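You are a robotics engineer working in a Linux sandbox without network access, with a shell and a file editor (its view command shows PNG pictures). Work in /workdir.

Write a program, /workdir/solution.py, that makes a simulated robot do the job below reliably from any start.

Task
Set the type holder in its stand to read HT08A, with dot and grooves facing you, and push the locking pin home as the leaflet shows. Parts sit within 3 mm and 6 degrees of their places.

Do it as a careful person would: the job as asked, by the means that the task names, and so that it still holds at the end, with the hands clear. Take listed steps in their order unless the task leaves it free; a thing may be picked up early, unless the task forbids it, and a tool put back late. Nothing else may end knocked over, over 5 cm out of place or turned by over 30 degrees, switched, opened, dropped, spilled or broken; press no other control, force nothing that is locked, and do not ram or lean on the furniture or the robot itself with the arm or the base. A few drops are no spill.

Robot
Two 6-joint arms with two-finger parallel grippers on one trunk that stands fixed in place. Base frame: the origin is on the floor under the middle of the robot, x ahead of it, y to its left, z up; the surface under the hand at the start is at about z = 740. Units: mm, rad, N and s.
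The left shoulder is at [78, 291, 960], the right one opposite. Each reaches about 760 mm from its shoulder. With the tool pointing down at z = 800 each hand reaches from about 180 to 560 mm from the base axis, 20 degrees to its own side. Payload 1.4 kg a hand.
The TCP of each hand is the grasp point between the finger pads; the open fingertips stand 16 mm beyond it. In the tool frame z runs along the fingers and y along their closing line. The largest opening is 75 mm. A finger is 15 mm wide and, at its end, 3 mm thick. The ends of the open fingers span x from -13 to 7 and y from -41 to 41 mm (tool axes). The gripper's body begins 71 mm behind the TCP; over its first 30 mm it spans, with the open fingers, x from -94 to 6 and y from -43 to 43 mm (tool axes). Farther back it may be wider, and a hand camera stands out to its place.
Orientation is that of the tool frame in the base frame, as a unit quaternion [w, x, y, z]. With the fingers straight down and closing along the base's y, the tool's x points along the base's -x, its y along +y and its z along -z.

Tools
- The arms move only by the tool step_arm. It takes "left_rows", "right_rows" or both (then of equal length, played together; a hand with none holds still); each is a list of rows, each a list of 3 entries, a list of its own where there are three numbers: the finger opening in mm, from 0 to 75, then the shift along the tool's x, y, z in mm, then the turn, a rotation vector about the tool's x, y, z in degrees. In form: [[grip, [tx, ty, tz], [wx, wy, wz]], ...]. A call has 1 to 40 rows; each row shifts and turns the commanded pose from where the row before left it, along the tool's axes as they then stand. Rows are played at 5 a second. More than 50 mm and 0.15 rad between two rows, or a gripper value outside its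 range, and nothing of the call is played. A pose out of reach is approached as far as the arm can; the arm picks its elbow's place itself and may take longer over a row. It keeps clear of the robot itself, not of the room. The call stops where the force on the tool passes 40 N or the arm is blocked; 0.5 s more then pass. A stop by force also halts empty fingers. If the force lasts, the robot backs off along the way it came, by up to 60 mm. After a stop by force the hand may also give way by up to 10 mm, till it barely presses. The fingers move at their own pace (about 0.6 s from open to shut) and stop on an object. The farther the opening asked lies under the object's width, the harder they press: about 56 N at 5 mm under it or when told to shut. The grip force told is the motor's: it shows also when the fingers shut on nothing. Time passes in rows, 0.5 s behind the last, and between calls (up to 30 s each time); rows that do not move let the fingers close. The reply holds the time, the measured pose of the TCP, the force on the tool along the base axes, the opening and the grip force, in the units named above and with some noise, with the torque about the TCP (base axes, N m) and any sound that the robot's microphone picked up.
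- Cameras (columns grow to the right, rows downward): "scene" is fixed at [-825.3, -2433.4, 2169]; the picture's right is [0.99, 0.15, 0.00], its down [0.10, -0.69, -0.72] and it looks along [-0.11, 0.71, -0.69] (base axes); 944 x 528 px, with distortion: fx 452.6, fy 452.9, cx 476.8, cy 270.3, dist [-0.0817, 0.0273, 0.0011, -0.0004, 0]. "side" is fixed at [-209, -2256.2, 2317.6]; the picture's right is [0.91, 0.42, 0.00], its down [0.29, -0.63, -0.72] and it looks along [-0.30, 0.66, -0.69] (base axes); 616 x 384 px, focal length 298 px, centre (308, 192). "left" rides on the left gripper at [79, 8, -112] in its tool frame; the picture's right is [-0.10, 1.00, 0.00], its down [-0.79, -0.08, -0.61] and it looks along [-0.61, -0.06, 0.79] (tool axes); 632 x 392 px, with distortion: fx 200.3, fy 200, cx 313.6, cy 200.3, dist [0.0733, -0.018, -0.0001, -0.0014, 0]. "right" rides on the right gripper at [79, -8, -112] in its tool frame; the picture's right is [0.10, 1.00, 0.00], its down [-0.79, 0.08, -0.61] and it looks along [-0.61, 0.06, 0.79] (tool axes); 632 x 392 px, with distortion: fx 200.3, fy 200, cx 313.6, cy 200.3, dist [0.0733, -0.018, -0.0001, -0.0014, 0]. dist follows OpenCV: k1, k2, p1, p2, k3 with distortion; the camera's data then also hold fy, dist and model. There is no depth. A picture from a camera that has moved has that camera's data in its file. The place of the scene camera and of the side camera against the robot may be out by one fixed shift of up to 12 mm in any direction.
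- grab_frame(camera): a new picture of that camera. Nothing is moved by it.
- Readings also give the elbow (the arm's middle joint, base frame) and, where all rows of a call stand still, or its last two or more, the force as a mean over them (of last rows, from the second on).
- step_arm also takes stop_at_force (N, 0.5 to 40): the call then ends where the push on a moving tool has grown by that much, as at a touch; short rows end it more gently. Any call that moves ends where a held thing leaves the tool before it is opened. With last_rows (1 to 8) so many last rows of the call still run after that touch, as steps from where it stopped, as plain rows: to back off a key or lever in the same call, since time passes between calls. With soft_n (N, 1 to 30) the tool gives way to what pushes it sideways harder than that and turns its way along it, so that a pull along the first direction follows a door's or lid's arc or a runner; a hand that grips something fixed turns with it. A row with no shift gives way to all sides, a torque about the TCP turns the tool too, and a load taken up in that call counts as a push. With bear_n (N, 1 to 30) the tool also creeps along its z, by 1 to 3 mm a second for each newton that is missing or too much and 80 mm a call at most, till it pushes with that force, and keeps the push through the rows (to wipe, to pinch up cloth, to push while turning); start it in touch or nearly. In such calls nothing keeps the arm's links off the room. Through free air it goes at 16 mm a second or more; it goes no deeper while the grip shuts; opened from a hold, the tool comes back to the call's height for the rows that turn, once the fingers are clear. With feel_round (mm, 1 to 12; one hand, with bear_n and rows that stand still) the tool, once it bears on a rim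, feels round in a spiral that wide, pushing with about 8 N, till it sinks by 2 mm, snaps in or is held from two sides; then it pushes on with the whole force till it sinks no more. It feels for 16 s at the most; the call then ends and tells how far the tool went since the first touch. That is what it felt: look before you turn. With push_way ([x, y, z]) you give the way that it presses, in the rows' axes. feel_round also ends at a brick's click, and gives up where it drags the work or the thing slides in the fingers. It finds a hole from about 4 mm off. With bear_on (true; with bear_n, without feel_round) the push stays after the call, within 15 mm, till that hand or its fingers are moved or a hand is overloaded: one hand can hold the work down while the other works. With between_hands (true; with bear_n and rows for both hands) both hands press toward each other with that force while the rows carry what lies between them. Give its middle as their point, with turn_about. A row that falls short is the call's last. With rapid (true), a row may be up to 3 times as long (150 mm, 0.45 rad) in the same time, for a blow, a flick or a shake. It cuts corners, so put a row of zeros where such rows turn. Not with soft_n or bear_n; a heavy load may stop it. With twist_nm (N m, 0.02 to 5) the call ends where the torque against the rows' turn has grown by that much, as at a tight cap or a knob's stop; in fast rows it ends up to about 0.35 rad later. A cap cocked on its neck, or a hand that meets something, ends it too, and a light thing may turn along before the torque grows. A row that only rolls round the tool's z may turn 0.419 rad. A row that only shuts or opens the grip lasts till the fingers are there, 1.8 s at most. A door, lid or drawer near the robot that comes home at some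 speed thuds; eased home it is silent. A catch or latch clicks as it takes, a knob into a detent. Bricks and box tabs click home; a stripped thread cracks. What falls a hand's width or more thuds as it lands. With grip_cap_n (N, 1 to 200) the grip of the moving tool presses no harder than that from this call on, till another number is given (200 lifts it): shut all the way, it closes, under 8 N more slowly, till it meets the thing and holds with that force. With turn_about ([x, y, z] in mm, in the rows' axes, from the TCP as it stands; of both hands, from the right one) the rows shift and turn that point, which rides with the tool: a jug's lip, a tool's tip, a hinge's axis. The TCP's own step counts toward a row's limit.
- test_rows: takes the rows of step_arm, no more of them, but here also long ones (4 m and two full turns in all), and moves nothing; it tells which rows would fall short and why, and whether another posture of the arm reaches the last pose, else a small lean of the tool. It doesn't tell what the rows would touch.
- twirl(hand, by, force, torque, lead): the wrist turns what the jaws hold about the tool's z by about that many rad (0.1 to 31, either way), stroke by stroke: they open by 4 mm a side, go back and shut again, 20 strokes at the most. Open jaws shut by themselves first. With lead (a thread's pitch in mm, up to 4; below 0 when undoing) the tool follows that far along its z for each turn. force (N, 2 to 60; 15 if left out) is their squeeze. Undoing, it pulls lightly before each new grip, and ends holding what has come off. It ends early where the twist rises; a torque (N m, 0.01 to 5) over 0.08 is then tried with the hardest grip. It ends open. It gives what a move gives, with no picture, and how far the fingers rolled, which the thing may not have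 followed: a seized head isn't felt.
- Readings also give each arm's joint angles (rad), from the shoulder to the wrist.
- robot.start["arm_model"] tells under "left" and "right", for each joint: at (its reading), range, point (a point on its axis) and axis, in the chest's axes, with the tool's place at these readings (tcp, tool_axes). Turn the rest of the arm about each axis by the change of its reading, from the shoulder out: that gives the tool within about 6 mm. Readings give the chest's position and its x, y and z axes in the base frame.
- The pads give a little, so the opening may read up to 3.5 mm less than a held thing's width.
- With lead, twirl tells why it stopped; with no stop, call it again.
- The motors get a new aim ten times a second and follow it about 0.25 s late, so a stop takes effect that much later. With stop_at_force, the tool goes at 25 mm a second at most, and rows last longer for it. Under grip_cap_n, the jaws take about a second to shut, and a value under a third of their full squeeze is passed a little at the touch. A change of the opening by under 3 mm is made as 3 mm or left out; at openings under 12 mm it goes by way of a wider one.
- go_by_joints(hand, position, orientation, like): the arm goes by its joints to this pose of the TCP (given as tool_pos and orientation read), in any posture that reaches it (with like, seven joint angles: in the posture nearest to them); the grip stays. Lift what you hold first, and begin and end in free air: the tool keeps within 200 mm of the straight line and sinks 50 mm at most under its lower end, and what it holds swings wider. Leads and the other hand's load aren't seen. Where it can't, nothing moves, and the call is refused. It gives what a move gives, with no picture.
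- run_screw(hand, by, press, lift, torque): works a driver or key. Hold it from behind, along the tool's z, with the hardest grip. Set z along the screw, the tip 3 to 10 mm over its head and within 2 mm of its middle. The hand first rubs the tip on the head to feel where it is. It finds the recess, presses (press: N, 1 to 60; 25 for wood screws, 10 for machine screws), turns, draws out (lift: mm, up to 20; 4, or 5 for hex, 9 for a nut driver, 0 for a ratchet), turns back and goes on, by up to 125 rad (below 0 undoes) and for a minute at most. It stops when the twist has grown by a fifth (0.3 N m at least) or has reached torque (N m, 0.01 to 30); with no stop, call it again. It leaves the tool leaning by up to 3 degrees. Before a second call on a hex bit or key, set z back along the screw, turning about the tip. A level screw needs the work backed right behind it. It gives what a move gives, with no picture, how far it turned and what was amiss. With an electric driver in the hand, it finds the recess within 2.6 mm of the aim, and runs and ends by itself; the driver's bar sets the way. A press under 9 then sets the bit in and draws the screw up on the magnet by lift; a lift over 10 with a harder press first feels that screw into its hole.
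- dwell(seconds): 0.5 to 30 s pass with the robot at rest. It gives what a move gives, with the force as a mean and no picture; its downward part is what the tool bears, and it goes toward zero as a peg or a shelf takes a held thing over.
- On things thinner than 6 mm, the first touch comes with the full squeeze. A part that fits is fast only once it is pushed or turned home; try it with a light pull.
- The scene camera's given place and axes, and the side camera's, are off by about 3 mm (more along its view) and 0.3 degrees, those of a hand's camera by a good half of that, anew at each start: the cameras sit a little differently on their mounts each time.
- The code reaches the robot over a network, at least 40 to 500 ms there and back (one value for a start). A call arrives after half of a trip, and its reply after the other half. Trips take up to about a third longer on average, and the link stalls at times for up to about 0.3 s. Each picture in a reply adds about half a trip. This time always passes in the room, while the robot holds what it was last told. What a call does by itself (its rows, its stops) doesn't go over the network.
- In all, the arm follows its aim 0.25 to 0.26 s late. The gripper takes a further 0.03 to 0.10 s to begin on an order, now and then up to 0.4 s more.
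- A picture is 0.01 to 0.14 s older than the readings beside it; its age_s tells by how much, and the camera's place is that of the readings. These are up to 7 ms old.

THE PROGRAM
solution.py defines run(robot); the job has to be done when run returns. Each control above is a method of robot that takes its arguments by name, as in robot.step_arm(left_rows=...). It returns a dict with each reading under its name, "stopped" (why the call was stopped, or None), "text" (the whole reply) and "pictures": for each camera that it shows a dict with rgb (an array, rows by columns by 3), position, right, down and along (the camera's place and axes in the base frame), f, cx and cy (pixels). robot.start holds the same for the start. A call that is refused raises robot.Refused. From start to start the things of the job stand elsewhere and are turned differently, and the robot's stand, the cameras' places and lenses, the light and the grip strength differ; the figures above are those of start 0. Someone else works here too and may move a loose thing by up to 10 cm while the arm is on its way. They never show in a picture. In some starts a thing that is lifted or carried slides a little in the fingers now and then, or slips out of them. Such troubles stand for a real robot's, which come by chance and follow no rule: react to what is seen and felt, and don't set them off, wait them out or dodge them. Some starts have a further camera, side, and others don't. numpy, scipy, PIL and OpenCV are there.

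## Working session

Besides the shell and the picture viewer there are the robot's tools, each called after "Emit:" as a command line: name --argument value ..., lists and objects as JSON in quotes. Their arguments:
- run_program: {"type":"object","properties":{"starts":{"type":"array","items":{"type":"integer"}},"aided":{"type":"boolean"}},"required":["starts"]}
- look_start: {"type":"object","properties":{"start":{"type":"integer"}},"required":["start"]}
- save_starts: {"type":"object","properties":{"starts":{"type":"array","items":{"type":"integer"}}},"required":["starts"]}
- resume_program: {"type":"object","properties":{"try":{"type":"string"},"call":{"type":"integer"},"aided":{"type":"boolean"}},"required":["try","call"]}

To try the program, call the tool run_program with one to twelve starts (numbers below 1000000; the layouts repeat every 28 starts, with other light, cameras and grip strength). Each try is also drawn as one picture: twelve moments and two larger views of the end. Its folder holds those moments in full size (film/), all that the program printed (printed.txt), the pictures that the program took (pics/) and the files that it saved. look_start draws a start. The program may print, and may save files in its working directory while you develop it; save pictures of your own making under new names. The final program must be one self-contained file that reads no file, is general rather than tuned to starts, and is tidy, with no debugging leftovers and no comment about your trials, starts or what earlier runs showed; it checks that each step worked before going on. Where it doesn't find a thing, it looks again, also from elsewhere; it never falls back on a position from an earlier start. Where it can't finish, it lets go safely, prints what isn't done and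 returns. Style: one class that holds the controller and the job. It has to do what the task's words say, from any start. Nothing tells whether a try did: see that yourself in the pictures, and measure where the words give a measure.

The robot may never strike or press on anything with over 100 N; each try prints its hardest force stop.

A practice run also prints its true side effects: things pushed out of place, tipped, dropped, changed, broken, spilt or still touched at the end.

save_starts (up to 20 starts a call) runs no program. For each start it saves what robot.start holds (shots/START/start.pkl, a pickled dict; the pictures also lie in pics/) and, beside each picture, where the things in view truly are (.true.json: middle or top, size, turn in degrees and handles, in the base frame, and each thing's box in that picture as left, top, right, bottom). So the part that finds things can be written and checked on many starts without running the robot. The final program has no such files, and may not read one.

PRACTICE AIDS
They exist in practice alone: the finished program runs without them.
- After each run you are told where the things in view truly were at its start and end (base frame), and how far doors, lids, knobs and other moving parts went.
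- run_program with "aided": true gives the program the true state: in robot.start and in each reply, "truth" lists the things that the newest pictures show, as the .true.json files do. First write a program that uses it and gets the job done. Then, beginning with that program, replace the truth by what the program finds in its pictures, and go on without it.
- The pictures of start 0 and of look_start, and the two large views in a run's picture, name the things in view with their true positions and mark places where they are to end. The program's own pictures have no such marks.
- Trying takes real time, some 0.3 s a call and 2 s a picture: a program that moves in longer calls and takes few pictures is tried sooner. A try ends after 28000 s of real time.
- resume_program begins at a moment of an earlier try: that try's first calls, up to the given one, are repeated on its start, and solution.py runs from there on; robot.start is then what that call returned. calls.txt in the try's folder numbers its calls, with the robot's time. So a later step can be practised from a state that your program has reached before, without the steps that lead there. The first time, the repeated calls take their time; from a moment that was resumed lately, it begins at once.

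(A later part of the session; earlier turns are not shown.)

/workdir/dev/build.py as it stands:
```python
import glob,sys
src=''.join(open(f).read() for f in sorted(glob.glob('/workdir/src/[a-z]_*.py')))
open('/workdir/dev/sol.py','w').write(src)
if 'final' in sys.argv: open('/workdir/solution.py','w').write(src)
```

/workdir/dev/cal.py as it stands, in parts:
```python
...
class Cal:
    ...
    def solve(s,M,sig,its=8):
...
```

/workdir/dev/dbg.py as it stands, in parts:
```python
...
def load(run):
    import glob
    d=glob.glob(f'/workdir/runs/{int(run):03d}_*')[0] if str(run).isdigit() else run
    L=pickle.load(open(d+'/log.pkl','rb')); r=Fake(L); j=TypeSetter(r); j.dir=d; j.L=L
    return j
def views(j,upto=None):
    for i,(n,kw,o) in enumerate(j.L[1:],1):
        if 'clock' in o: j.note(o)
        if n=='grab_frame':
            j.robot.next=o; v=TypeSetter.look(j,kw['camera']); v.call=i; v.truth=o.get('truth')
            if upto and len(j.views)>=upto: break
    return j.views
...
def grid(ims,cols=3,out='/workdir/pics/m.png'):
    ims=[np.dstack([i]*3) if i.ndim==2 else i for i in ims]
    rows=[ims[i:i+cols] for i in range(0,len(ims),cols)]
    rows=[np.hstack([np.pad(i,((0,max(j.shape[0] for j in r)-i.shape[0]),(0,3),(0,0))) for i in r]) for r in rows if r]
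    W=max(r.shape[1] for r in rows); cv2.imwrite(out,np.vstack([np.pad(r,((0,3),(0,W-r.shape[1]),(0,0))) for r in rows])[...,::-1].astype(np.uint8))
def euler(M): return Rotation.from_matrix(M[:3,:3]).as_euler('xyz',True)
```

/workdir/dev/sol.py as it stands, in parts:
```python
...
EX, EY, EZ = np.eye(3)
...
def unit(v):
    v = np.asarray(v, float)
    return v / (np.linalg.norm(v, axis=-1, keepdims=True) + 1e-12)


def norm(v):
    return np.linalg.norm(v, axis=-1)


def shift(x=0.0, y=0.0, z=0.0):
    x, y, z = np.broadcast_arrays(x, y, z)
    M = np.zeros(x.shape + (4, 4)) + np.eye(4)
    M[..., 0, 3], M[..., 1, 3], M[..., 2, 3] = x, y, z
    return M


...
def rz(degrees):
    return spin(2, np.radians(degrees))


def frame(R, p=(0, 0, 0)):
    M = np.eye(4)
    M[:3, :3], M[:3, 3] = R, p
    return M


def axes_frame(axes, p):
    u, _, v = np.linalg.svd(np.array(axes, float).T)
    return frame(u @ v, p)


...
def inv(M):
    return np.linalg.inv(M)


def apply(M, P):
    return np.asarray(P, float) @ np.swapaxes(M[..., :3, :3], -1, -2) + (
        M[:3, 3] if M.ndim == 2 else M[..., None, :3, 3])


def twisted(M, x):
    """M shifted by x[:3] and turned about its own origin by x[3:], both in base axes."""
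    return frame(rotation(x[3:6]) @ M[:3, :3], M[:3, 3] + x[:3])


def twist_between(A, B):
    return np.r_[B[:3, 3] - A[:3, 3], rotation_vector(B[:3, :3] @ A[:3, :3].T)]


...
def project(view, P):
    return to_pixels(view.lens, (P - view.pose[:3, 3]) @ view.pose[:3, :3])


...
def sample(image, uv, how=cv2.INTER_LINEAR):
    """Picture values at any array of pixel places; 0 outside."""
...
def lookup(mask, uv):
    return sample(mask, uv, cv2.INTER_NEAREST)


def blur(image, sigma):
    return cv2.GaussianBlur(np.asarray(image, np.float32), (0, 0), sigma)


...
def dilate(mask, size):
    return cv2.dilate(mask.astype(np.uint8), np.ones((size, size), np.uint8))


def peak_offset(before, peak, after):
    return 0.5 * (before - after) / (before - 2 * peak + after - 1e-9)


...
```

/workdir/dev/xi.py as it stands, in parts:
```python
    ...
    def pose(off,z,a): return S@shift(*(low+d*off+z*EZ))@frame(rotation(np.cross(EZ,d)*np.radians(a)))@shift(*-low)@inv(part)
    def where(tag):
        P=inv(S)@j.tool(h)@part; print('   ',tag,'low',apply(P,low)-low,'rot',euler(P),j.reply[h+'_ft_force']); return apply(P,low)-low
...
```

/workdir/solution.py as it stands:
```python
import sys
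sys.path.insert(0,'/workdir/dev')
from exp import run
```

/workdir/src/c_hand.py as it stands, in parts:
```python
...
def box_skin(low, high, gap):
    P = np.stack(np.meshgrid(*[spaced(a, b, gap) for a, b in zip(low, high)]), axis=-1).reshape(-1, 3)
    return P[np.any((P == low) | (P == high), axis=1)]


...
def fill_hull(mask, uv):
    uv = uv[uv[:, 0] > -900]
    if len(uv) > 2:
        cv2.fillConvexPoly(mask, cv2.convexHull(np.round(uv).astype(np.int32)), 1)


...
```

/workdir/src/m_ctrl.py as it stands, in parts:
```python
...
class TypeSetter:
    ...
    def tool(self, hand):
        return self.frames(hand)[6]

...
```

View /workdir/pics/m.png

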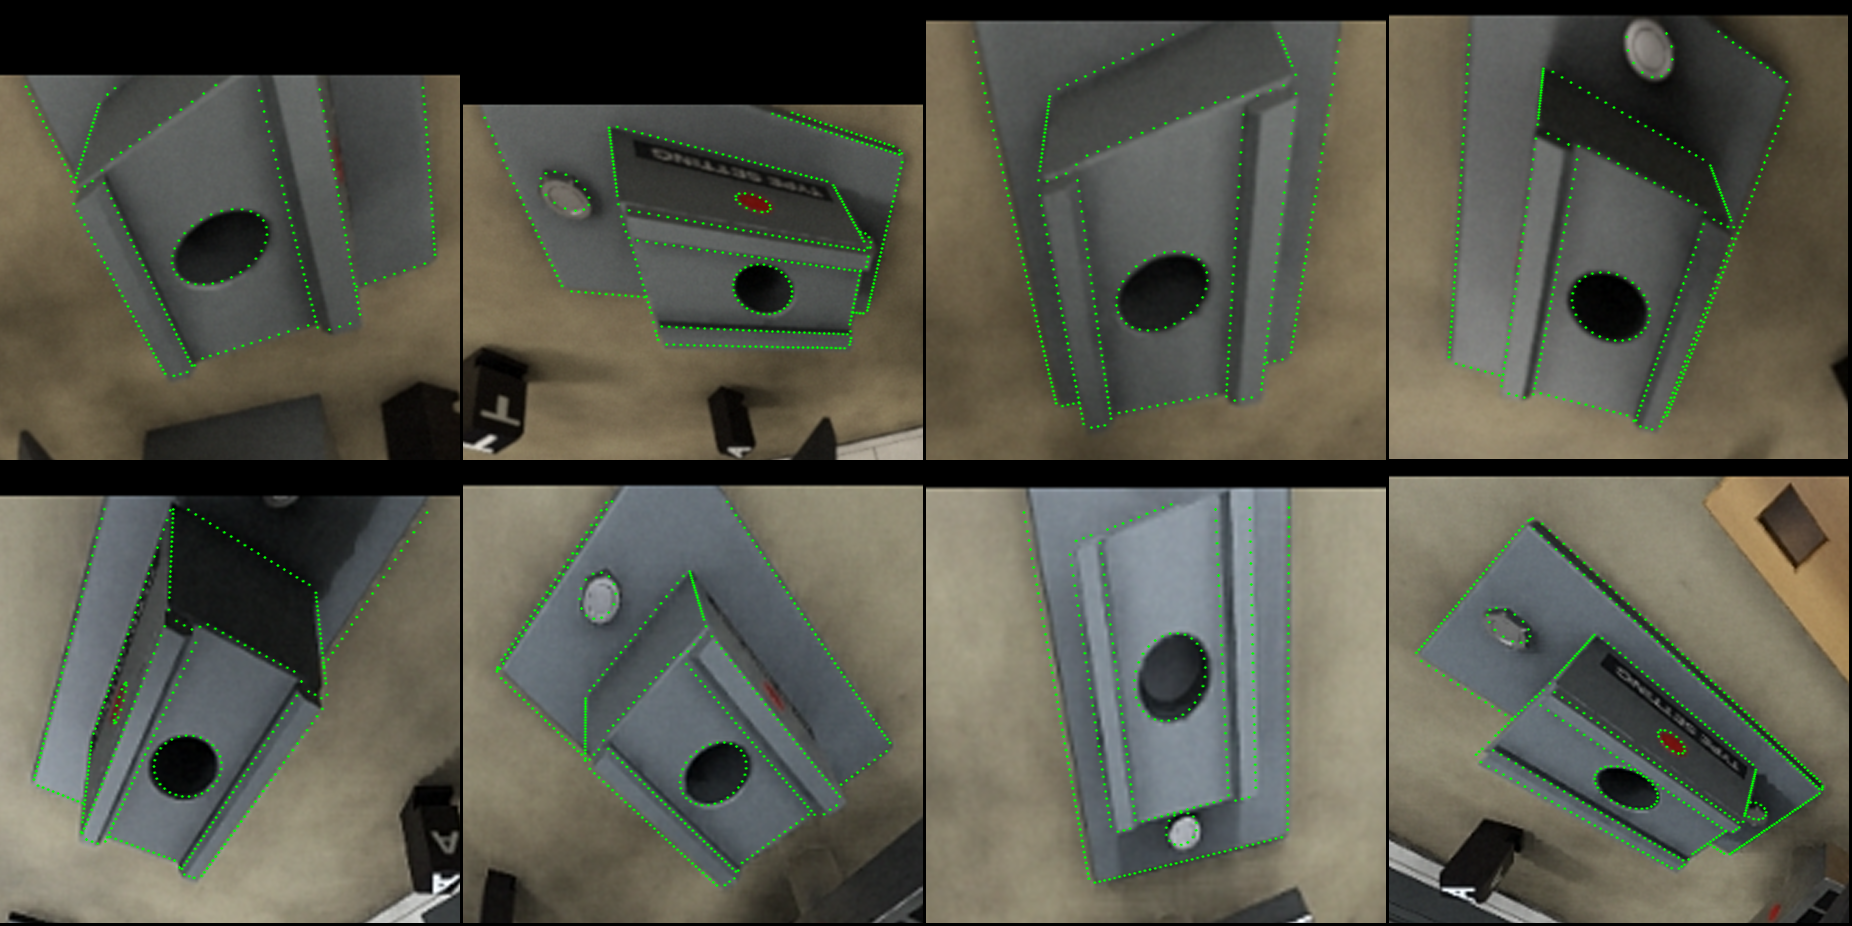

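```bash
cd /workdir/src && cat > d_shape.py <<'EOF'


# ---------------------------------------------------------------- the parts' shapes
# Seen from the front, x runs to the right, y to the back and z up. An edge sample holds its
# point, its direction, the normals of its two faces and, if known, the way to its darker side.

TYPE_HALF = np.array([7.0, 7.0, 21.5])
HEAD_HALF = np.array([47.0, 13.5, 13.5])
SHANK_RADIUS, HOLDER_HEIGHT = 9.0, 67.0
SLOT_PITCH, SLOT_HALF, SLOT_DEPTH = 17.1, 7.3, 20.0
PIN_HOLE = np.array([47.0, -8.0, -10.7])
PIN_SHAFT, PIN_HEAD, PIN_HEAD_RADIUS = 90.0, 18.0, 7.0
SEAT, RAILS = 48.3, 52.5


def edge(a, b, first, second, dark=(0, 0, 0), gap=2.5):
    a, b = np.array(a, float), np.array(b, float)
    length = norm(b - a)
    count = max(1, round((length - 2) / gap))
    along = 1 + (np.arange(count) + 0.5) * (length - 2) / count
    return np.array([[a + unit(b - a) * t, unit(b - a), first, second, dark] for t in along])


def box_edges(low, high, skip=(), dark=False, gap=2.5):
    """The edges of a box but those of the faces (axis, 0 for low or 1 for high) in skip."""
    corners, edges = np.array([low, high], float), []
    for k in range(3):
        i, j = (k + 1) % 3, (k + 2) % 3
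        for a, b in ((0, 0), (0, 1), (1, 0), (1, 1)):
            if (i, a) not in skip and (j, b) not in skip:
                ends = corners.copy()
                ends[:, i], ends[:, j] = corners[a, i], corners[b, j]
                first, second = np.eye(3)[i] * (2 * a - 1), np.eye(3)[j] * (2 * b - 1)
                edges.append(edge(*ends, first, second, -dark * unit(first + second), gap))
    return np.vstack(edges)


def ring(centre, normal, radius, rim=False, dark=False):
    u = unit(np.cross(normal, [0.3, 0.5, 0.8]))
    angles = np.linspace(0, 2 * np.pi, int(3 * radius), endpoint=False)
    spokes = np.outer(np.cos(angles), u) + np.outer(np.sin(angles), np.cross(normal, u))
    return np.array([[centre + radius * d, np.cross(normal, d), normal, d if rim else normal, -dark * d]
                     for d in spokes])


def make_shape(edges, boxes, rods=(), hiding=None):
    """boxes enclose the thing; the first `hiding` of them also hide what is behind them."""
    return Record(edges=np.vstack(edges), boxes=np.array(boxes, float), rods=rods,
                  hiding=np.array(boxes[:hiding], float), skin=np.vstack([box_skin(*box, 7.0) for box in boxes]))


def holder_shape():
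    head = (-HEAD_HALF - [0, 0, 13.5], HEAD_HALF - [0, 0, 13.5])
    edges = [box_edges(*head, gap=3.5), ring([0, -13.5, -11], -EY, 5), ring(PIN_HOLE, EX, 4)]
    for slot in range(-2, 3):
        for out in (EX, EY, -EX, -EY):
            middle, half = slot * SLOT_PITCH * EX + SLOT_HALF * out, SLOT_HALF * np.cross(EZ, out)
            edges.append(edge(middle - half, middle + half, EZ, EZ, -out, 3.5))
    return make_shape(edges, [head, ((-9, -9, -HOLDER_HEIGHT), (9, 9, -27))],
                      [((0, 0, -62), (0, 0, -29), SHANK_RADIUS)], hiding=1)


def stand_shape():
    plate, body = ((-61.5, -36.5, 0), (61.5, 36.5, 7)), ((-34, -21.5, 7), (34, 21.5, SEAT))
    rails = [((-34, y, SEAT), (34, y + 7.5, RAILS)) for y in (-21.5, 14)]
    edges = [box_edges(*plate, [(2, 0)], gap=5), box_edges(*body, [(2, 1)], gap=4),
             ring(SEAT * EZ, EZ, 9.55, dark=True), ring([0, -21.5, 35], -EY, 5)]
    edges += [box_edges(*rail, [(2, 0)], gap=5) for rail in rails]
    for side in (-1, 1):
        edges += [edge([34 * side, -14, SEAT], [34 * side, 14, SEAT], side * EX, EZ, gap=4),
                  ring([50 * side, 0, 8], EZ, 5.5)]
    bolts = [((x - 6, -6, 7), (x + 6, 6, 12)) for x in (-50, 50)]
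    return make_shape(edges, [plate, body, *rails, *bolts], hiding=4)


def pin_shape():
    head = ((0, -7, -7), (PIN_HEAD, 7, 7))
    return make_shape([ring(0 * EX, -EX, 7, rim=True), ring(PIN_HEAD * EX, EX, 7, rim=True)],
                      [((0, -5, -5), (PIN_HEAD, 5, 5)), head, ((-PIN_SHAFT, -2.5, -2.5), (0, 2.5, 2.5))],
                      [((-84, 0, 0), (-1, 0, 0), 2.5), ((0, 0, 0), (PIN_HEAD, 0, 0), 7.0)], hiding=1)


TYPE = make_shape([box_edges(-TYPE_HALF, TYPE_HALF, dark=True)], [(-TYPE_HALF, TYPE_HALF)])
HOLDER, STAND, PIN = holder_shape(), stand_shape(), pin_shape()


def behind(P, eye, boxes):
    """Which points a box hides from the eye."""
    way = eye - P
    way = np.where(np.abs(way) < 1e-6, 1e-6, way)
    a, b = (boxes[:, None, 0] + 0.3 - P) / way, (boxes[:, None, 1] - 0.3 - P) / way
    enter, leave = np.minimum(a, b).max(axis=2), np.maximum(a, b).min(axis=2)
    return np.any((leave > np.maximum(enter, 0)) & (enter < 1), axis=0)


def in_sight(view, P, others):
    seen = lookup(view.clear, project(view, P)) > 0
    for other in others:
        back = inv(other.pose)
        seen &= ~behind(apply(back, P), apply(back, view.pose[:3, 3]), other.shape.hiding)
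    return seen


def facing(edges, eye):
    """Which edge samples show to the eye(s); those of a dark thing only on its outline."""
    toward = unit(eye[..., None, :] - edges[:, 0])
    first, second = np.sum(toward * edges[:, 2], axis=-1), np.sum(toward * edges[:, 3], axis=-1)
    outline_only = edges[:, 4].any(axis=1) & np.any(edges[:, 2] != edges[:, 3], axis=1)
    return np.where(outline_only, first * second < 0, np.maximum(first, second) > 0.12)


def outline(shape, pose, view, others=()):
    """Points, directions and darker sides of the edges that a view shows, in the base frame."""
    eye = apply(inv(pose), view.pose[:3, 3])
    edges = [shape.edges[facing(shape.edges, eye)]]
    for a, b, radius in shape.rods:
        axis = edge(a, b, EZ, EZ, gap=3.0)
        across = eye - a - axis[0, 1] * ((eye - a) @ axis[0, 1])
        near = min(radius / norm(across), 1)
        for side in (-1, 1):
            edges.append(axis.copy())
            edges[-1][:, 0] += radius * (near * unit(across) + side * np.sqrt(1 - near ** 2)
                                         * np.cross(axis[0, 1], unit(across)))
    edges = np.vstack(edges)
    edges = edges[~behind(edges[:, 0], eye, shape.hiding)]
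    P = apply(pose, edges[:, 0])
    seen = in_sight(view, P, others)
    return P[seen], edges[seen, 1] @ pose[:3, :3].T, edges[seen, 4] @ pose[:3, :3].T


def silhouette(view, things, grow=0):
    mask = np.zeros_like(view.clear)
    for thing in things:
        for box in thing.shape.boxes:
            fill_hull(mask, project(view, apply(thing.pose, box_skin(*box, 30.0))))
    return dilate(mask, 2 * grow + 1)


# ---------------------------------------------------------------- fitting shapes to pictures

def smooth(view):
    if not hasattr(view, "smooth"):
        view.smooth = blur(view.rgb, 0.6)
        view.grain = 3 + 3 * np.median(norm(view.smooth[:170:2, 2::2] - view.smooth[:170:2, 1:-1:2]))
    return view.smooth


def find_edges(view, P, directions, darker, reach):
    """For each sample: the picture's normal, the way along it to the edge, the edge's weight."""
    uv = project(view, P)
    along = unit(project(view, P + 0.5 * directions) - uv)
    normal = along[:, ::-1] * [-1, 1]
    steps = np.arange(-reach - 1, reach + 1.01, 0.5)
    across = uv[:, None] + normal[:, None] * steps[:, None]
    profile = sum(sample(smooth(view), across + k * along[:, None], cv2.INTER_CUBIC) for k in (-0.7, 0.7)) / 2
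    slope = profile[:, 2:] - profile[:, :-2]
    sense = np.sign(np.sum((project(view, P + darker) - uv) * normal, axis=1))[:, None]
    strength = np.where(darker.any(axis=1)[:, None], np.maximum(-sense * slope.sum(axis=2), 0) / 1.7, norm(slope))
    inner, steps = strength[:, 1:-1], steps[2:-2]
    peaks = (inner >= strength[:, :-2]) & (inner > strength[:, 2:])
    merit = peaks * inner / (inner + 2 * view.grain) * np.exp(-(steps / reach) ** 2)
    best, rows = merit.argmax(axis=1), np.arange(len(P))
    peak = strength[rows, best + 1]
    offset = steps[best] + np.clip(0.5 * peak_offset(strength[rows, best], peak, strength[rows, best + 2]), -0.3, 0.3)
    return normal, offset, (merit.max(axis=1) > 0) * peak ** 2 / (peak ** 2 + view.grain ** 2)


LOOSE = np.r_[[10.0] * 3, [0.2] * 3]
RESTING = np.r_[10, 10, 0.5, 0.005, 0.005, 0.2]


def fit(things, views, spread=LOOSE, reaches=(5, 4, 3, 2, 1.5, 1.5), others=(), wobble=0.5):
    """The twist that lays things, moved as one, on the pictures' edges, and the share that agrees.

    spread is the twist's expected size, wobble (pixels) that of each picture's own shift."""
    x, agreement = np.zeros(6), 0.0
    for reach in reaches:
        H, g = np.diag(1 / spread ** 2), -x / spread ** 2
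        moved = twisted(things[0].pose, x)
        placed = [Record(shape=t.shape, pose=moved @ inv(things[0].pose) @ t.pose) for t in things]
        agreeing, total = 0.0, 10.0
        for view in views:
            parts = [outline(t.shape, t.pose, view, [*others, *(o for o in placed if o is not t)]) for t in placed]
            P, directions, darker = (np.vstack(column) for column in zip(*parts))
            if len(P) < 6:
                continue
            normal, offset, weight = find_edges(view, P, directions, darker, reach)
            agreeing, total = agreeing + np.sum(weight * np.exp(-offset ** 2)), total + len(P)
            uv = project(view, P)
            slope = np.stack([np.sum((project(view, P + 0.5 * d) - uv) * normal, axis=1) * 2 for d in np.eye(3)], 1)
            J = np.c_[slope, np.cross(P - moved[:3, 3], slope), normal]
            weight = weight / (1 + (offset / (0.3 * reach)) ** 2) / 0.6 ** 2
            A, b = J.T @ (weight[:, None] * J), J.T @ (weight * offset)
            own = A[:6, 6:] @ np.linalg.inv(A[6:, 6:] + np.eye(2) / wobble ** 2)
            H, g = H + A[:6, :6] - own @ A[6:, :6], g + b[:6] - own @ b[6:]
        x, agreement = x + np.linalg.solve(H, g), agreeing / total
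    return x, agreement


def refit(thing, views, spread=LOOSE, **options):
    x, thing.agreement = fit([thing], views, spread, **options)
    thing.pose = twisted(thing.pose, x)
    return thing


def anchor(view, things, others=()):
    """Corrects a view's place by things whose places are known."""
    x, agreement = fit(things, [view], np.r_[[1.5] * 3, [0.004] * 3], (5, 4, 3, 2, 1.5, 1.5), others, wobble=0.01)
    view.pose = things[0].pose @ inv(twisted(things[0].pose, x)) @ view.pose
    return agreement
EOF
cd /workdir; cat >> dev/dbg.py <<'EOF'
def draw(v,things,size=460,pad=14,gain=1.,dots=True,centre=None,others=()):
    U=[project(v,outline(t.shape,t.pose,v,[o for o in [*things,*others] if o is not t])[0]) for t in things]
    A=project(v,np.vstack([apply(t.pose,t.shape.skin) for t in (things if centre is None else [centre])])); A=A[A[:,0]>-900]
    if not len(A): return np.zeros((size,size,3),np.uint8)
    c=(A.min(0)+A.max(0))/2;h=(A.max(0)-A.min(0)).max()/2+pad; s=size/2/h
    W=np.array([[s,0,s*(h-c[0])],[0,s,s*(h-c[1])]]);im=cv2.warpAffine(v.rgb,W,(size,size),flags=cv2.INTER_CUBIC)
    im=np.clip(255*(im/255.*gain)**(0.8 if gain>1 else 1),0,255).astype(np.uint8)
    if dots:
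      for u,col in zip(U,[(0,255,0),(255,255,0),(255,0,255),(0,255,255)]*9):
        for p in u@W[:,:2].T+W[:,2]: cv2.circle(im,tuple(int(x) for x in p*16),12,col,-1,cv2.LINE_AA,4)
    return im
def thing(shape,pose): return Record(shape=shape,pose=pose)
def seterr(j,f='/workdir/dev/err11.pkl'):
    for h,(e,hue) in pickle.load(open(f,'rb')).items(): j.arms[h].errors=e; j.arms[h].hue=hue
    return j
def ps(M): return f'{M[:3,3]} {euler(M)}'
EOF
python3 dev/build.py; cat > dev/tmp1.py <<'EOF'
from dbg import *
j=seterr(load(16)); V=views(j)
print([ (t['name'],t['centre']) for t in V[2].truth if 'zero' in t['name'] or 'holder' in t['name']])
st=thing(STAND,shift(465.45,99.65,740)@rz(-90.1)); ims=[]
for v in V[2:6]:
    H=thing(HOLDER,st.pose@shift(0,0,77)); t=time.time()
    p=v.pose.copy(); a=anchor(v,[st],[H]); print('anchor',a,twist_between(p,v.pose),time.time()-t)
    refit(H,[v],np.r_[1,1,3,.01,.01,.03],wobble=.01); print(ps(inv(st.pose)@H.pose),H.agreement)
    T=thing(TYPE,v.tool@np.array([[0,-.9,-.43,20.37],[-1,0,0,0],[0,.43,-.9,33.2],[0,0,0,1]])@shift(0,0,21.5))
    T.pose=axes_frame(T.pose[:3,:3].T,T.pose[:3,3])
    refit(T,[v],np.r_[3,3,3,.03,.03,.03],wobble=.01); print('   ',ps(inv(v.tool)@T.pose),T.agreement)
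    ims.append(draw(v,[st,H,T],800,gain=1.5))
grid(ims,2)
EOF
python3 dev/tmp1.py
```

```text
Traceback (most recent call last):
  File "/workdir/dev/tmp1.py", line 2, in <module>
    j=seterr(load(16)); V=views(j)
             ~~~~^^^^
  File "/workdir/dev/dbg.py", line 20, in load
    L=pickle.load(open(d+'/log.pkl','rb')); r=Fake(L); j=TypeSetter(r); j.dir=d; j.L=L
                                                         ~~~~~~~~~~^^^
  File "/workdir/dev/sol.py", line 677, in __init__
    picture = robot.start["pictures"][hand]
              ~~~~~~~~~~~~~~~~~~~~~~~^^^^^^
KeyError: 'right'
```

View /workdir/pics/m.png

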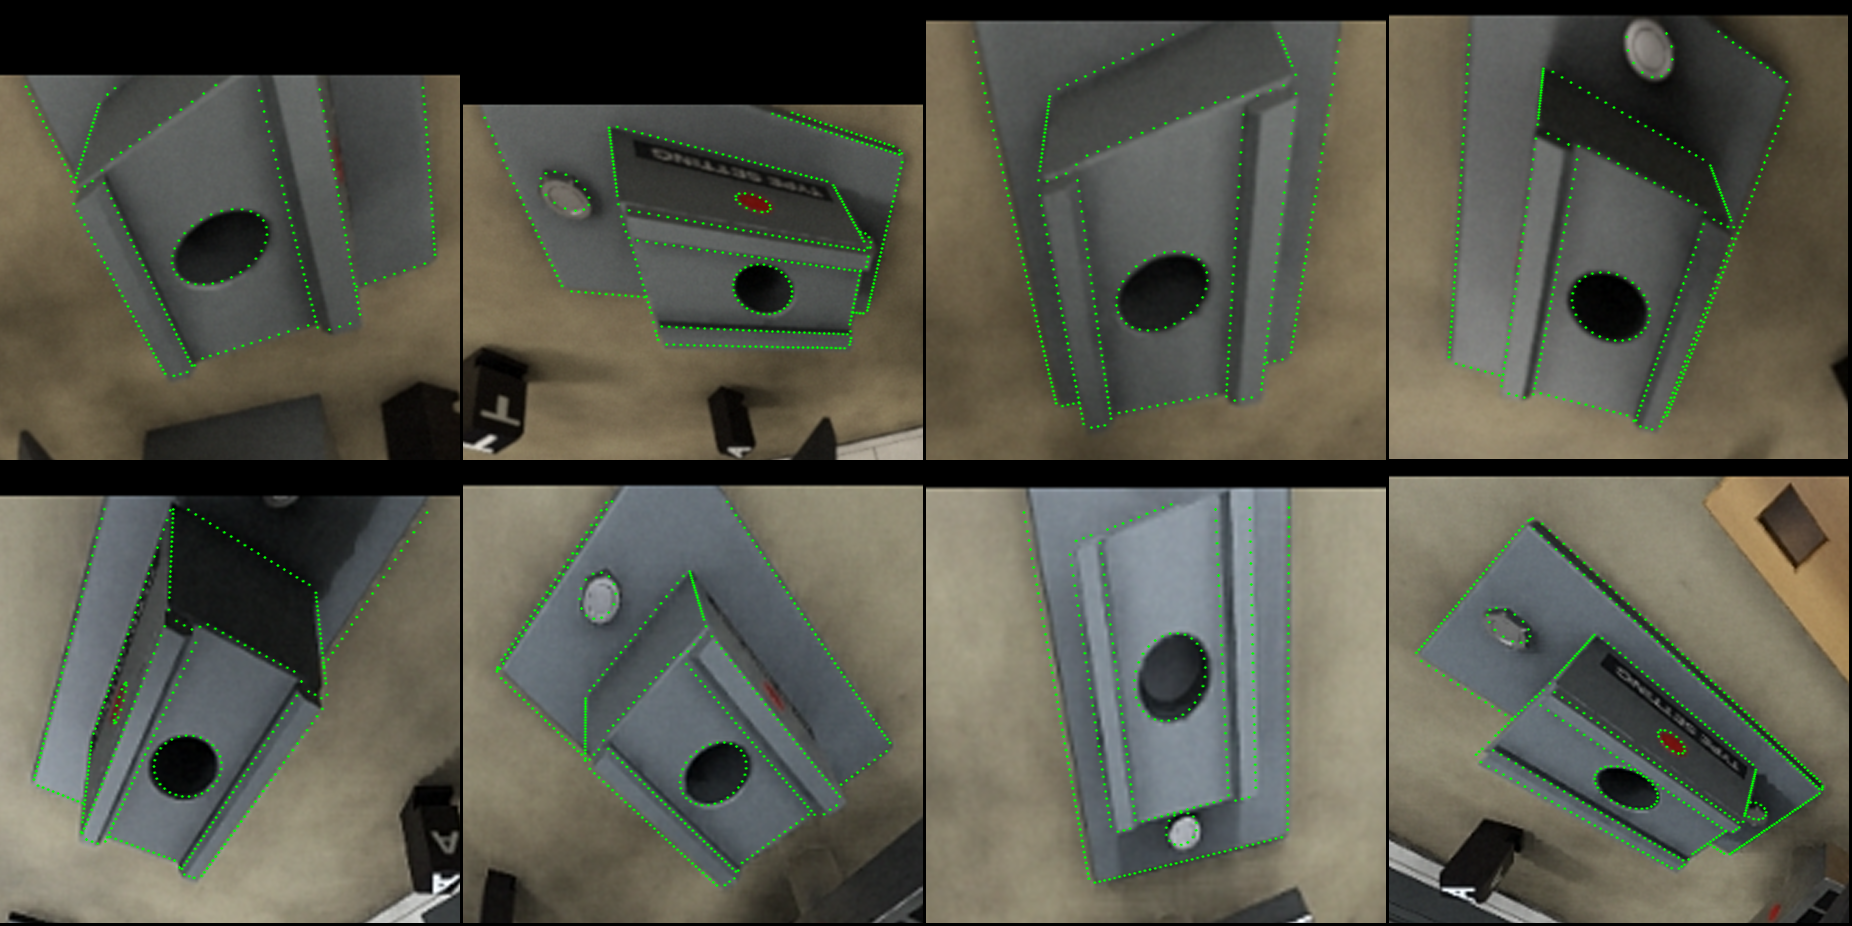

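```bash
cd /workdir; ls; ls dev src runs; wc -l src/*.py dev/*.py
```

```text
dev
mont.py
pics
runs
shots
solution.py
src
start0
summ.py
dev:
__pycache__
ba0.py
base.py
build.py
cal.py
ck
dbg.py
edge.py
err11.pkl
exp.py
kin.py
par11.pkl
plot.py
rect.py
shapes0.py
sol.py
tmp1.py
vis0.py
xb.py
xi.py

runs:
003_start2
004_start2
005_start2
006_start2
007_start2
008_start2
009_start2
010_start11
011_start11
012_start11
013_start11
014_start11
015_start11
016_start11

src:
a_geom.py
b_cam.py
c_hand.py
d_shape.py
m_ctrl.py
  180 src/a_geom.py
  178 src/b_cam.py
   93 src/c_hand.py
  210 src/d_shape.py
  105 src/m_ctrl.py
   80 dev/ba0.py
   37 dev/base.py
    4 dev/build.py
  107 dev/cal.py
   53 dev/dbg.py
   96 dev/edge.py
   19 dev/exp.py
   45 dev/kin.py
   14 dev/plot.py
   21 dev/rect.py
   11 dev/shapes0.py
  766 dev/sol.py
   13 dev/tmp1.py
   27 dev/vis0.py
   77 dev/xb.py
   17 dev/xi.py
 2153 total
```

```bash
cd /workdir; cat src/a_geom.py src/b_cam.py
```

```text
"""Sets the type holder in its stand to read HT08A and locks it with the pin."""
from types import SimpleNamespace as Record

import cv2
import numpy as np
from scipy import ndimage, sparse
from scipy.spatial import cKDTree
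from scipy.spatial.transform import Rotation

TABLE = 740.0
SHOULDER_Z = 960.0
HANDS = ("left", "right")
EX, EY, EZ = np.eye(3)


# ---------------------------------------------------------------- frames

def unit(v):
    v = np.asarray(v, float)
    return v / (np.linalg.norm(v, axis=-1, keepdims=True) + 1e-12)


def norm(v):
    return np.linalg.norm(v, axis=-1)


def shift(x=0.0, y=0.0, z=0.0):
    x, y, z = np.broadcast_arrays(x, y, z)
    M = np.zeros(x.shape + (4, 4)) + np.eye(4)
    M[..., 0, 3], M[..., 1, 3], M[..., 2, 3] = x, y, z
    return M


def spin(axis, angle):
    """Turn(s) by angle (rad) about coordinate axis 0, 1 or 2."""
    angle = np.asarray(angle, float)
    i, j = (axis + 1) % 3, (axis + 2) % 3
    M = np.zeros(angle.shape + (4, 4)) + np.eye(4)
    M[..., i, i] = M[..., j, j] = np.cos(angle)
    M[..., j, i] = np.sin(angle)
    M[..., i, j] = -np.sin(angle)
    return M


def rx(degrees):
    return spin(0, np.radians(degrees))


def ry(degrees):
    return spin(1, np.radians(degrees))


def rz(degrees):
    return spin(2, np.radians(degrees))


def frame(R, p=(0, 0, 0)):
    M = np.eye(4)
    M[:3, :3], M[:3, 3] = R, p
    return M


def axes_frame(axes, p):
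    u, _, v = np.linalg.svd(np.array(axes, float).T)
    return frame(u @ v, p)


def rotation(vector):
    return cv2.Rodrigues(np.array(vector, float).reshape(3, 1))[0]


def rotation_vector(R):
    return Rotation.from_matrix(R[..., :3, :3]).as_rotvec()


def angle_between(A, B):
    """Degrees of turn between frames."""
    trace = np.sum(A[..., :3, :3] * B[..., :3, :3], axis=(-1, -2))
    return np.degrees(np.arccos(np.clip((trace - 1) / 2, -1, 1)))


def inv(M):
    return np.linalg.inv(M)


def apply(M, P):
    return np.asarray(P, float) @ np.swapaxes(M[..., :3, :3], -1, -2) + (
        M[:3, 3] if M.ndim == 2 else M[..., None, :3, 3])


def twisted(M, x):
    """M shifted by x[:3] and turned about its own origin by x[3:], both in base axes."""
    return frame(rotation(x[3:6]) @ M[:3, :3], M[:3, 3] + x[:3])


def twist_between(A, B):
    return np.r_[B[:3, 3] - A[:3, 3], rotation_vector(B[:3, :3] @ A[:3, :3].T)]


def skew(w):
    return np.cross(np.eye(3), w[..., None, :])


# ---------------------------------------------------------------- the arms

JOINT_AXES = (2, 1, 1, 1, 0, 2)


def arm_geometry(model):
    """Link offsets and joint ranges of an arm; every joint is zero with the arm straight up."""
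    used = [0, 1, 3, 4, 5, 6]
    point = np.array(model["point"])[used] + SHOULDER_Z * EZ
    axis = unit(np.array(model["axis"])[used])
    tool = axes_frame(model["tool_axes"], np.array(model["tcp"]) + SHOULDER_Z * EZ)
    wrist = point[4] + axis[4] * ((point[5] - point[4]) @ axis[4])
    lengths = norm(np.diff(np.vstack([point[1:4], wrist]), axis=0))
    links = [np.r_[point[0, :2], point[1, 2]], norm((point[1] - point[0])[:2]) * EX,
             *(lengths[:, None] * EZ), 0 * EZ, -apply(inv(tool), wrist)]
    arm = Record(links=np.array(links), limits=np.tile([-9.0, 9.0], (6, 1)))
    q = solve_joints(arm, tool)[0]
    sign = np.sign(np.sum(joint_axes(link_frames(arm, q)) * axis, axis=1))
    play = np.array(model["range"])[used] - np.array(model["at"])[used, None]
    arm.limits = np.sort(q[:, None] + sign[:, None] * play, axis=1)
    return arm


def link_frames(arm, q):
    """The frames of the six joints and of the tool."""
    M, frames = np.eye(4), []
    for i, axis in enumerate(JOINT_AXES):
        M = M @ shift(*arm.links[i]) @ spin(axis, q[..., i])
        frames.append(M)
    return np.stack(frames + [M @ shift(*arm.links[6])], axis=-3)


def tool_pose(arm, q):
    return link_frames(arm, q)[..., 6, :, :]


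def joint_axes(frames):
    return np.stack([frames[..., i, :3, a] for i, a in enumerate(JOINT_AXES)], axis=-2)


def jacobian(frames, point):
    axes = joint_axes(frames)
    return np.vstack([np.cross(axes, point - frames[:6, :3, 3]).T, axes.T])


def solve_joints(arm, M):
    """Joint angles for tool pose(s) M and their margin (rad) to the limits, < 0 out of reach."""
    wrist = M[..., :3, 3] - M[..., :3, :3] @ arm.links[6] - arm.links[0]
    turn = np.arctan2(wrist[..., 1], wrist[..., 0])
    R = spin(2, -turn) @ M
    pitch = np.arctan2(R[..., 0, 2], R[..., 2, 2]) % (2 * np.pi)
    upper, fore, hand = arm.links[2:5, 2]
    out = norm(wrist[..., :2]) - arm.links[1, 0] - hand * np.sin(pitch)
    up = wrist[..., 2] - hand * np.cos(pitch)
    cosine = (out ** 2 + up ** 2 - upper ** 2 - fore ** 2) / (2 * upper * fore)
    elbow = np.arccos(np.clip(cosine, -1, 1))
    shoulder = np.arctan2(out, up) - np.arctan2(fore * np.sin(elbow), upper + fore * np.cos(elbow))
    q = np.stack([turn, shoulder, elbow, pitch - shoulder - elbow,
                  -np.arcsin(np.clip(R[..., 1, 2], -1, 1)),
                  np.arctan2(R[..., 1, 0], R[..., 1, 1])], axis=-1)
    margin = np.minimum(q - arm.limits[:, 0], arm.limits[:, 1] - q).min(axis=-1)
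    return q, np.minimum(margin, np.minimum(elbow - 0.25, 4 * (0.97 - cosine)))


def gravity_load(frames):
    """Rough torque (N m) of the arm's weight on each joint."""
    p = frames[:, :3, 3]
    masses = [(1.5, (p[1] + p[2]) / 2, 2), (1.0, (p[2] + p[3]) / 2, 3), (0.4, p[3], 4),
              (0.4, p[4], 5), (0.9, apply(frames[6], [-30, 0, -95]), 6)]
    axes = joint_axes(frames)
    return sum(9.81e-3 * kg * np.sum(np.cross(at - p[:6], -EZ) * axes, axis=1) * (np.arange(6) < n)
               for kg, at, n in masses)


def read_pose(reply, hand):
    w, x, y, z = reply[hand + "_orientation"]
    return frame(Rotation.from_quat([x, y, z, w]).as_matrix(), reply[hand + "_tool_pos"])


# ---------------------------------------------------------------- cameras

def camera_pose(picture):
    return axes_frame([picture["right"], picture["down"], picture["along"]], picture["position"])


def lens_of(picture):
    return Record(f=np.array([picture["f"], picture.get("fy", picture["f"])]),
                  centre=np.array([picture["cx"], picture["cy"]]),
                  dist=list(picture.get("dist", [0] * 5))[:4], size=picture["rgb"].shape[1::-1])


def distort(lens, x, y):
    k1, k2, p1, p2 = lens.dist
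    r2 = x * x + y * y
    gain = 1 + r2 * (k1 + k2 * r2)
    return (x * gain + 2 * p1 * x * y + p2 * (r2 + 2 * x * x),
            y * gain + 2 * p2 * x * y + p1 * (r2 + 2 * y * y))


def to_pixels(lens, Q):
    """Pixels of points in the camera's frame; far outside the picture if it can't see them."""
    z = np.maximum(Q[..., 2], 1e-3)
    x, y = np.clip(Q[..., 0] / z, -9, 9), np.clip(Q[..., 1] / z, -9, 9)
    uv = np.stack(distort(lens, x, y), axis=-1) * lens.f + lens.centre
    uv[(z < 1) | (x * x + y * y > 3.6)] = -1000
    return uv.astype(np.float32)


def project(view, P):
    return to_pixels(view.lens, (P - view.pose[:3, 3]) @ view.pose[:3, :3])


def to_rays(lens, uv):
    target = (np.asarray(uv, float) - lens.centre) / lens.f
    xy = target.copy()
    for _ in range(8):
        xy += 0.9 * (target - np.stack(distort(lens, xy[..., 0], xy[..., 1]), axis=-1))
    return np.concatenate([xy, np.ones(xy.shape[:-1] + (1,))], axis=-1)


def rays(view, uv):
    return unit(to_rays(view.lens, uv) @ view.pose[:3, :3].T)


def at_height(view, uv, z):
    d = rays(view, uv)
    return view.pose[:3, 3] + d * ((z - view.pose[2, 3]) / np.minimum(d[..., 2], -1e-3))[..., None]


def sample(image, uv, how=cv2.INTER_LINEAR):
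    """Picture values at any array of pixel places; 0 outside."""
    flat = np.asarray(uv, np.float32).reshape(-1, 2)
    padded = np.zeros((len(flat) // 512 * 512 + 512, 2), np.float32)
    padded[:len(flat)] = flat
    values = cv2.remap(image, padded.reshape(-1, 512, 2), None, how)
    return values.reshape((-1,) + image.shape[2:])[:len(flat)].reshape(uv.shape[:-1] + image.shape[2:])


def lookup(mask, uv):
    return sample(mask, uv, cv2.INTER_NEAREST)


def blur(image, sigma):
    return cv2.GaussianBlur(np.asarray(image, np.float32), (0, 0), sigma)


def erode(mask, size):
    return cv2.erode(mask.astype(np.uint8), np.ones((size, size), np.uint8))


def dilate(mask, size):
    return cv2.dilate(mask.astype(np.uint8), np.ones((size, size), np.uint8))


def peak_offset(before, peak, after):
    return 0.5 * (before - after) / (before - 2 * peak + after - 1e-9)


# ---------------------------------------------------------------- self-calibration
# An arm's errors: joint offsets, camera mount, sag under load and backlash, six numbers each.

ERROR_SPREAD = np.r_[np.radians([2.0] * 6), [1.2] * 3, np.radians([0.2] * 3),
                     np.radians([0.01, 0.2, 0.2, 1, 1, 1]), np.radians([0.1] * 6)]
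JOINT_SCATTER = np.radians([0.06, 0.06, 0.06, 0.12, 0.12, 0.12])


def joint_error(arm, load, lag):
    return arm.errors[:6] + arm.errors[12:18] * load + arm.errors[18:] * lag


def true_mount(arm):
    return arm.mount @ frame(rotation(arm.errors[9:12]), arm.errors[6:9])


def place_view(arm, view):
    """Puts the view where the arm's errors say; gives the derivatives by them and by the joints."""
    frames = link_frames(arm, view.q + joint_error(arm, view.load, view.lag) + view.scatter)
    view.tool = frames[6]
    view.pose = view.tool @ true_mount(arm)
    by_joint = jacobian(frames, view.pose[:3, 3])
    by_mount = np.kron(np.eye(2), view.pose[:3, :3])
    return np.hstack([by_joint, by_mount, by_joint * view.load, by_joint * view.lag]), by_joint


def match_table(views, reach, cell, step, half=16):
    """Rows (view, view, ray, ray) that meet on the same spot of the table's mottled top."""
    x, y = np.meshgrid(np.arange(120, 750, cell), np.arange(-330, 470, cell), indexing="ij")
    ground = np.stack([x, y, np.full_like(x, TABLE)], axis=-1).astype(np.float32)

    def flattened(view):
        uv = project(view, ground)
        eye = view.pose[:3, 3]
        mask = (lookup(view.table, uv) * (norm(ground - eye) < 2.2 * (eye[2] - TABLE))).astype(np.float32)
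        shade = sample(view.shade, uv) * mask
        fine, coarse = (blur(shade, s) / (blur(mask, s) + 1e-4) for s in (0.8, 4))
        return np.clip(fine - coarse, -0.04, 0.04) * mask, cv2.blur(mask, (2 * half + 1,) * 2)

    flat = [flattened(view) for view in views]
    rim, matches = half + reach, [np.zeros((0, 8))]
    for i, (texture, cover) in enumerate(flat):
        spots = rim + step * np.argwhere(cover[rim:-rim:step, rim:-rim:step] > 0.8)
        for j in range(i + 1, len(views)):
            pairs = []
            for a, b in spots[flat[j][1][spots[:, 0], spots[:, 1]] > 0.6]:
                score = cv2.matchTemplate(flat[j][0][a - rim:a + rim + 1, b - rim:b + rim + 1],
                                          texture[a - half:a + half + 1, b - half:b + half + 1],
                                          cv2.TM_CCORR_NORMED)
                _, best, _, (v, u) = cv2.minMaxLoc(score)
                if best > 0.65 and 0 < u < 2 * reach and 0 < v < 2 * reach:
                    moved = [u + peak_offset(*score[u - 1:u + 2, v]) - reach,
                             v + peak_offset(*score[u, v - 1:v + 2]) - reach, 0]
                    pairs.append([ground[a, b], ground[a, b] + cell * np.array(moved)])
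            if pairs:
                seen = [apply(inv(views[k].pose), P) for k, P in zip((i, j), np.swapaxes(pairs, 0, 1))]
                matches.append(np.c_[np.tile([i, j], (len(pairs), 1)), seen[0], seen[1]])
    return np.vstack(matches)


def adjust_errors(arms, views, matches, sigma):
    """Fits the arms' errors to the matches; gives the miss (mm) of each match."""
    n, count = len(matches), len(views)
    first, second = matches[:, 0].astype(int), matches[:, 1].astype(int)
    prior = 1 / np.r_[ERROR_SPREAD, ERROR_SPREAD, np.tile(JOINT_SCATTER, count)] ** 2
    columns = np.c_[first[:, None] * 6 + np.arange(6), second[:, None] * 6 + np.arange(6)]
    for _ in range(8):
        chain = np.zeros((6 * count, len(prior)))
        for i, view in enumerate(views):
            rows, k = slice(6 * i, 6 * i + 6), 24 * HANDS.index(view.hand)
            chain[rows, k:k + 24], chain[rows, 48 + 6 * i:54 + 6 * i] = place_view(arms[view.hand], view)
        poses = np.array([view.pose for view in views])

        def landing(index, ray):
            d = np.einsum("nij,nj->ni", poses[index, :3, :3], ray)
            way = d * ((TABLE - poses[index, 2, 3]) / d[:, 2])[:, None]
            along = np.eye(2, 3) - (d[:, :2] / d[:, 2:])[:, :, None] * EZ
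            return (poses[index, :3, 3] + way)[:, :2], np.concatenate([along, -along @ skew(way)], axis=2)

        (a, Ja), (b, Jb) = landing(first, matches[:, 2:5]), landing(second, matches[:, 5:8])
        height = (poses[first, 2, 3] + poses[second, 2, 3] - 2 * TABLE)[:, None]
        scale = 540 / height / sigma
        miss = (a - b) * scale
        J = np.concatenate([Ja, -Jb], axis=2) * scale[:, :, None]
        J[:, :, [2, 8]] -= (miss / height)[:, :, None]
        J = sparse.csr_matrix((J.ravel(), (np.repeat(np.arange(2 * n), 12), np.repeat(columns, 2, 0).ravel())),
                              shape=(2 * n, 6 * count))
        weight = np.repeat(1 / (1 + norm(miss) ** 2), 2)
        x = np.concatenate([arms[hand].errors for hand in HANDS] + [view.scatter for view in views])
        H = chain.T @ (J.T @ sparse.diags(weight) @ J).toarray() @ chain + np.diag(prior)
        x -= np.linalg.solve(H, chain.T @ (J.T @ (weight * miss.ravel())) + prior * x)
        arms["left"].errors, arms["right"].errors = x[:24], x[24:48]
        for view, scatter in zip(views, x[48:].reshape(-1, 6)):
            view.scatter = scatter
    for view in views:
        place_view(arms[view.hand], view)
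    return norm(miss) * sigma
```

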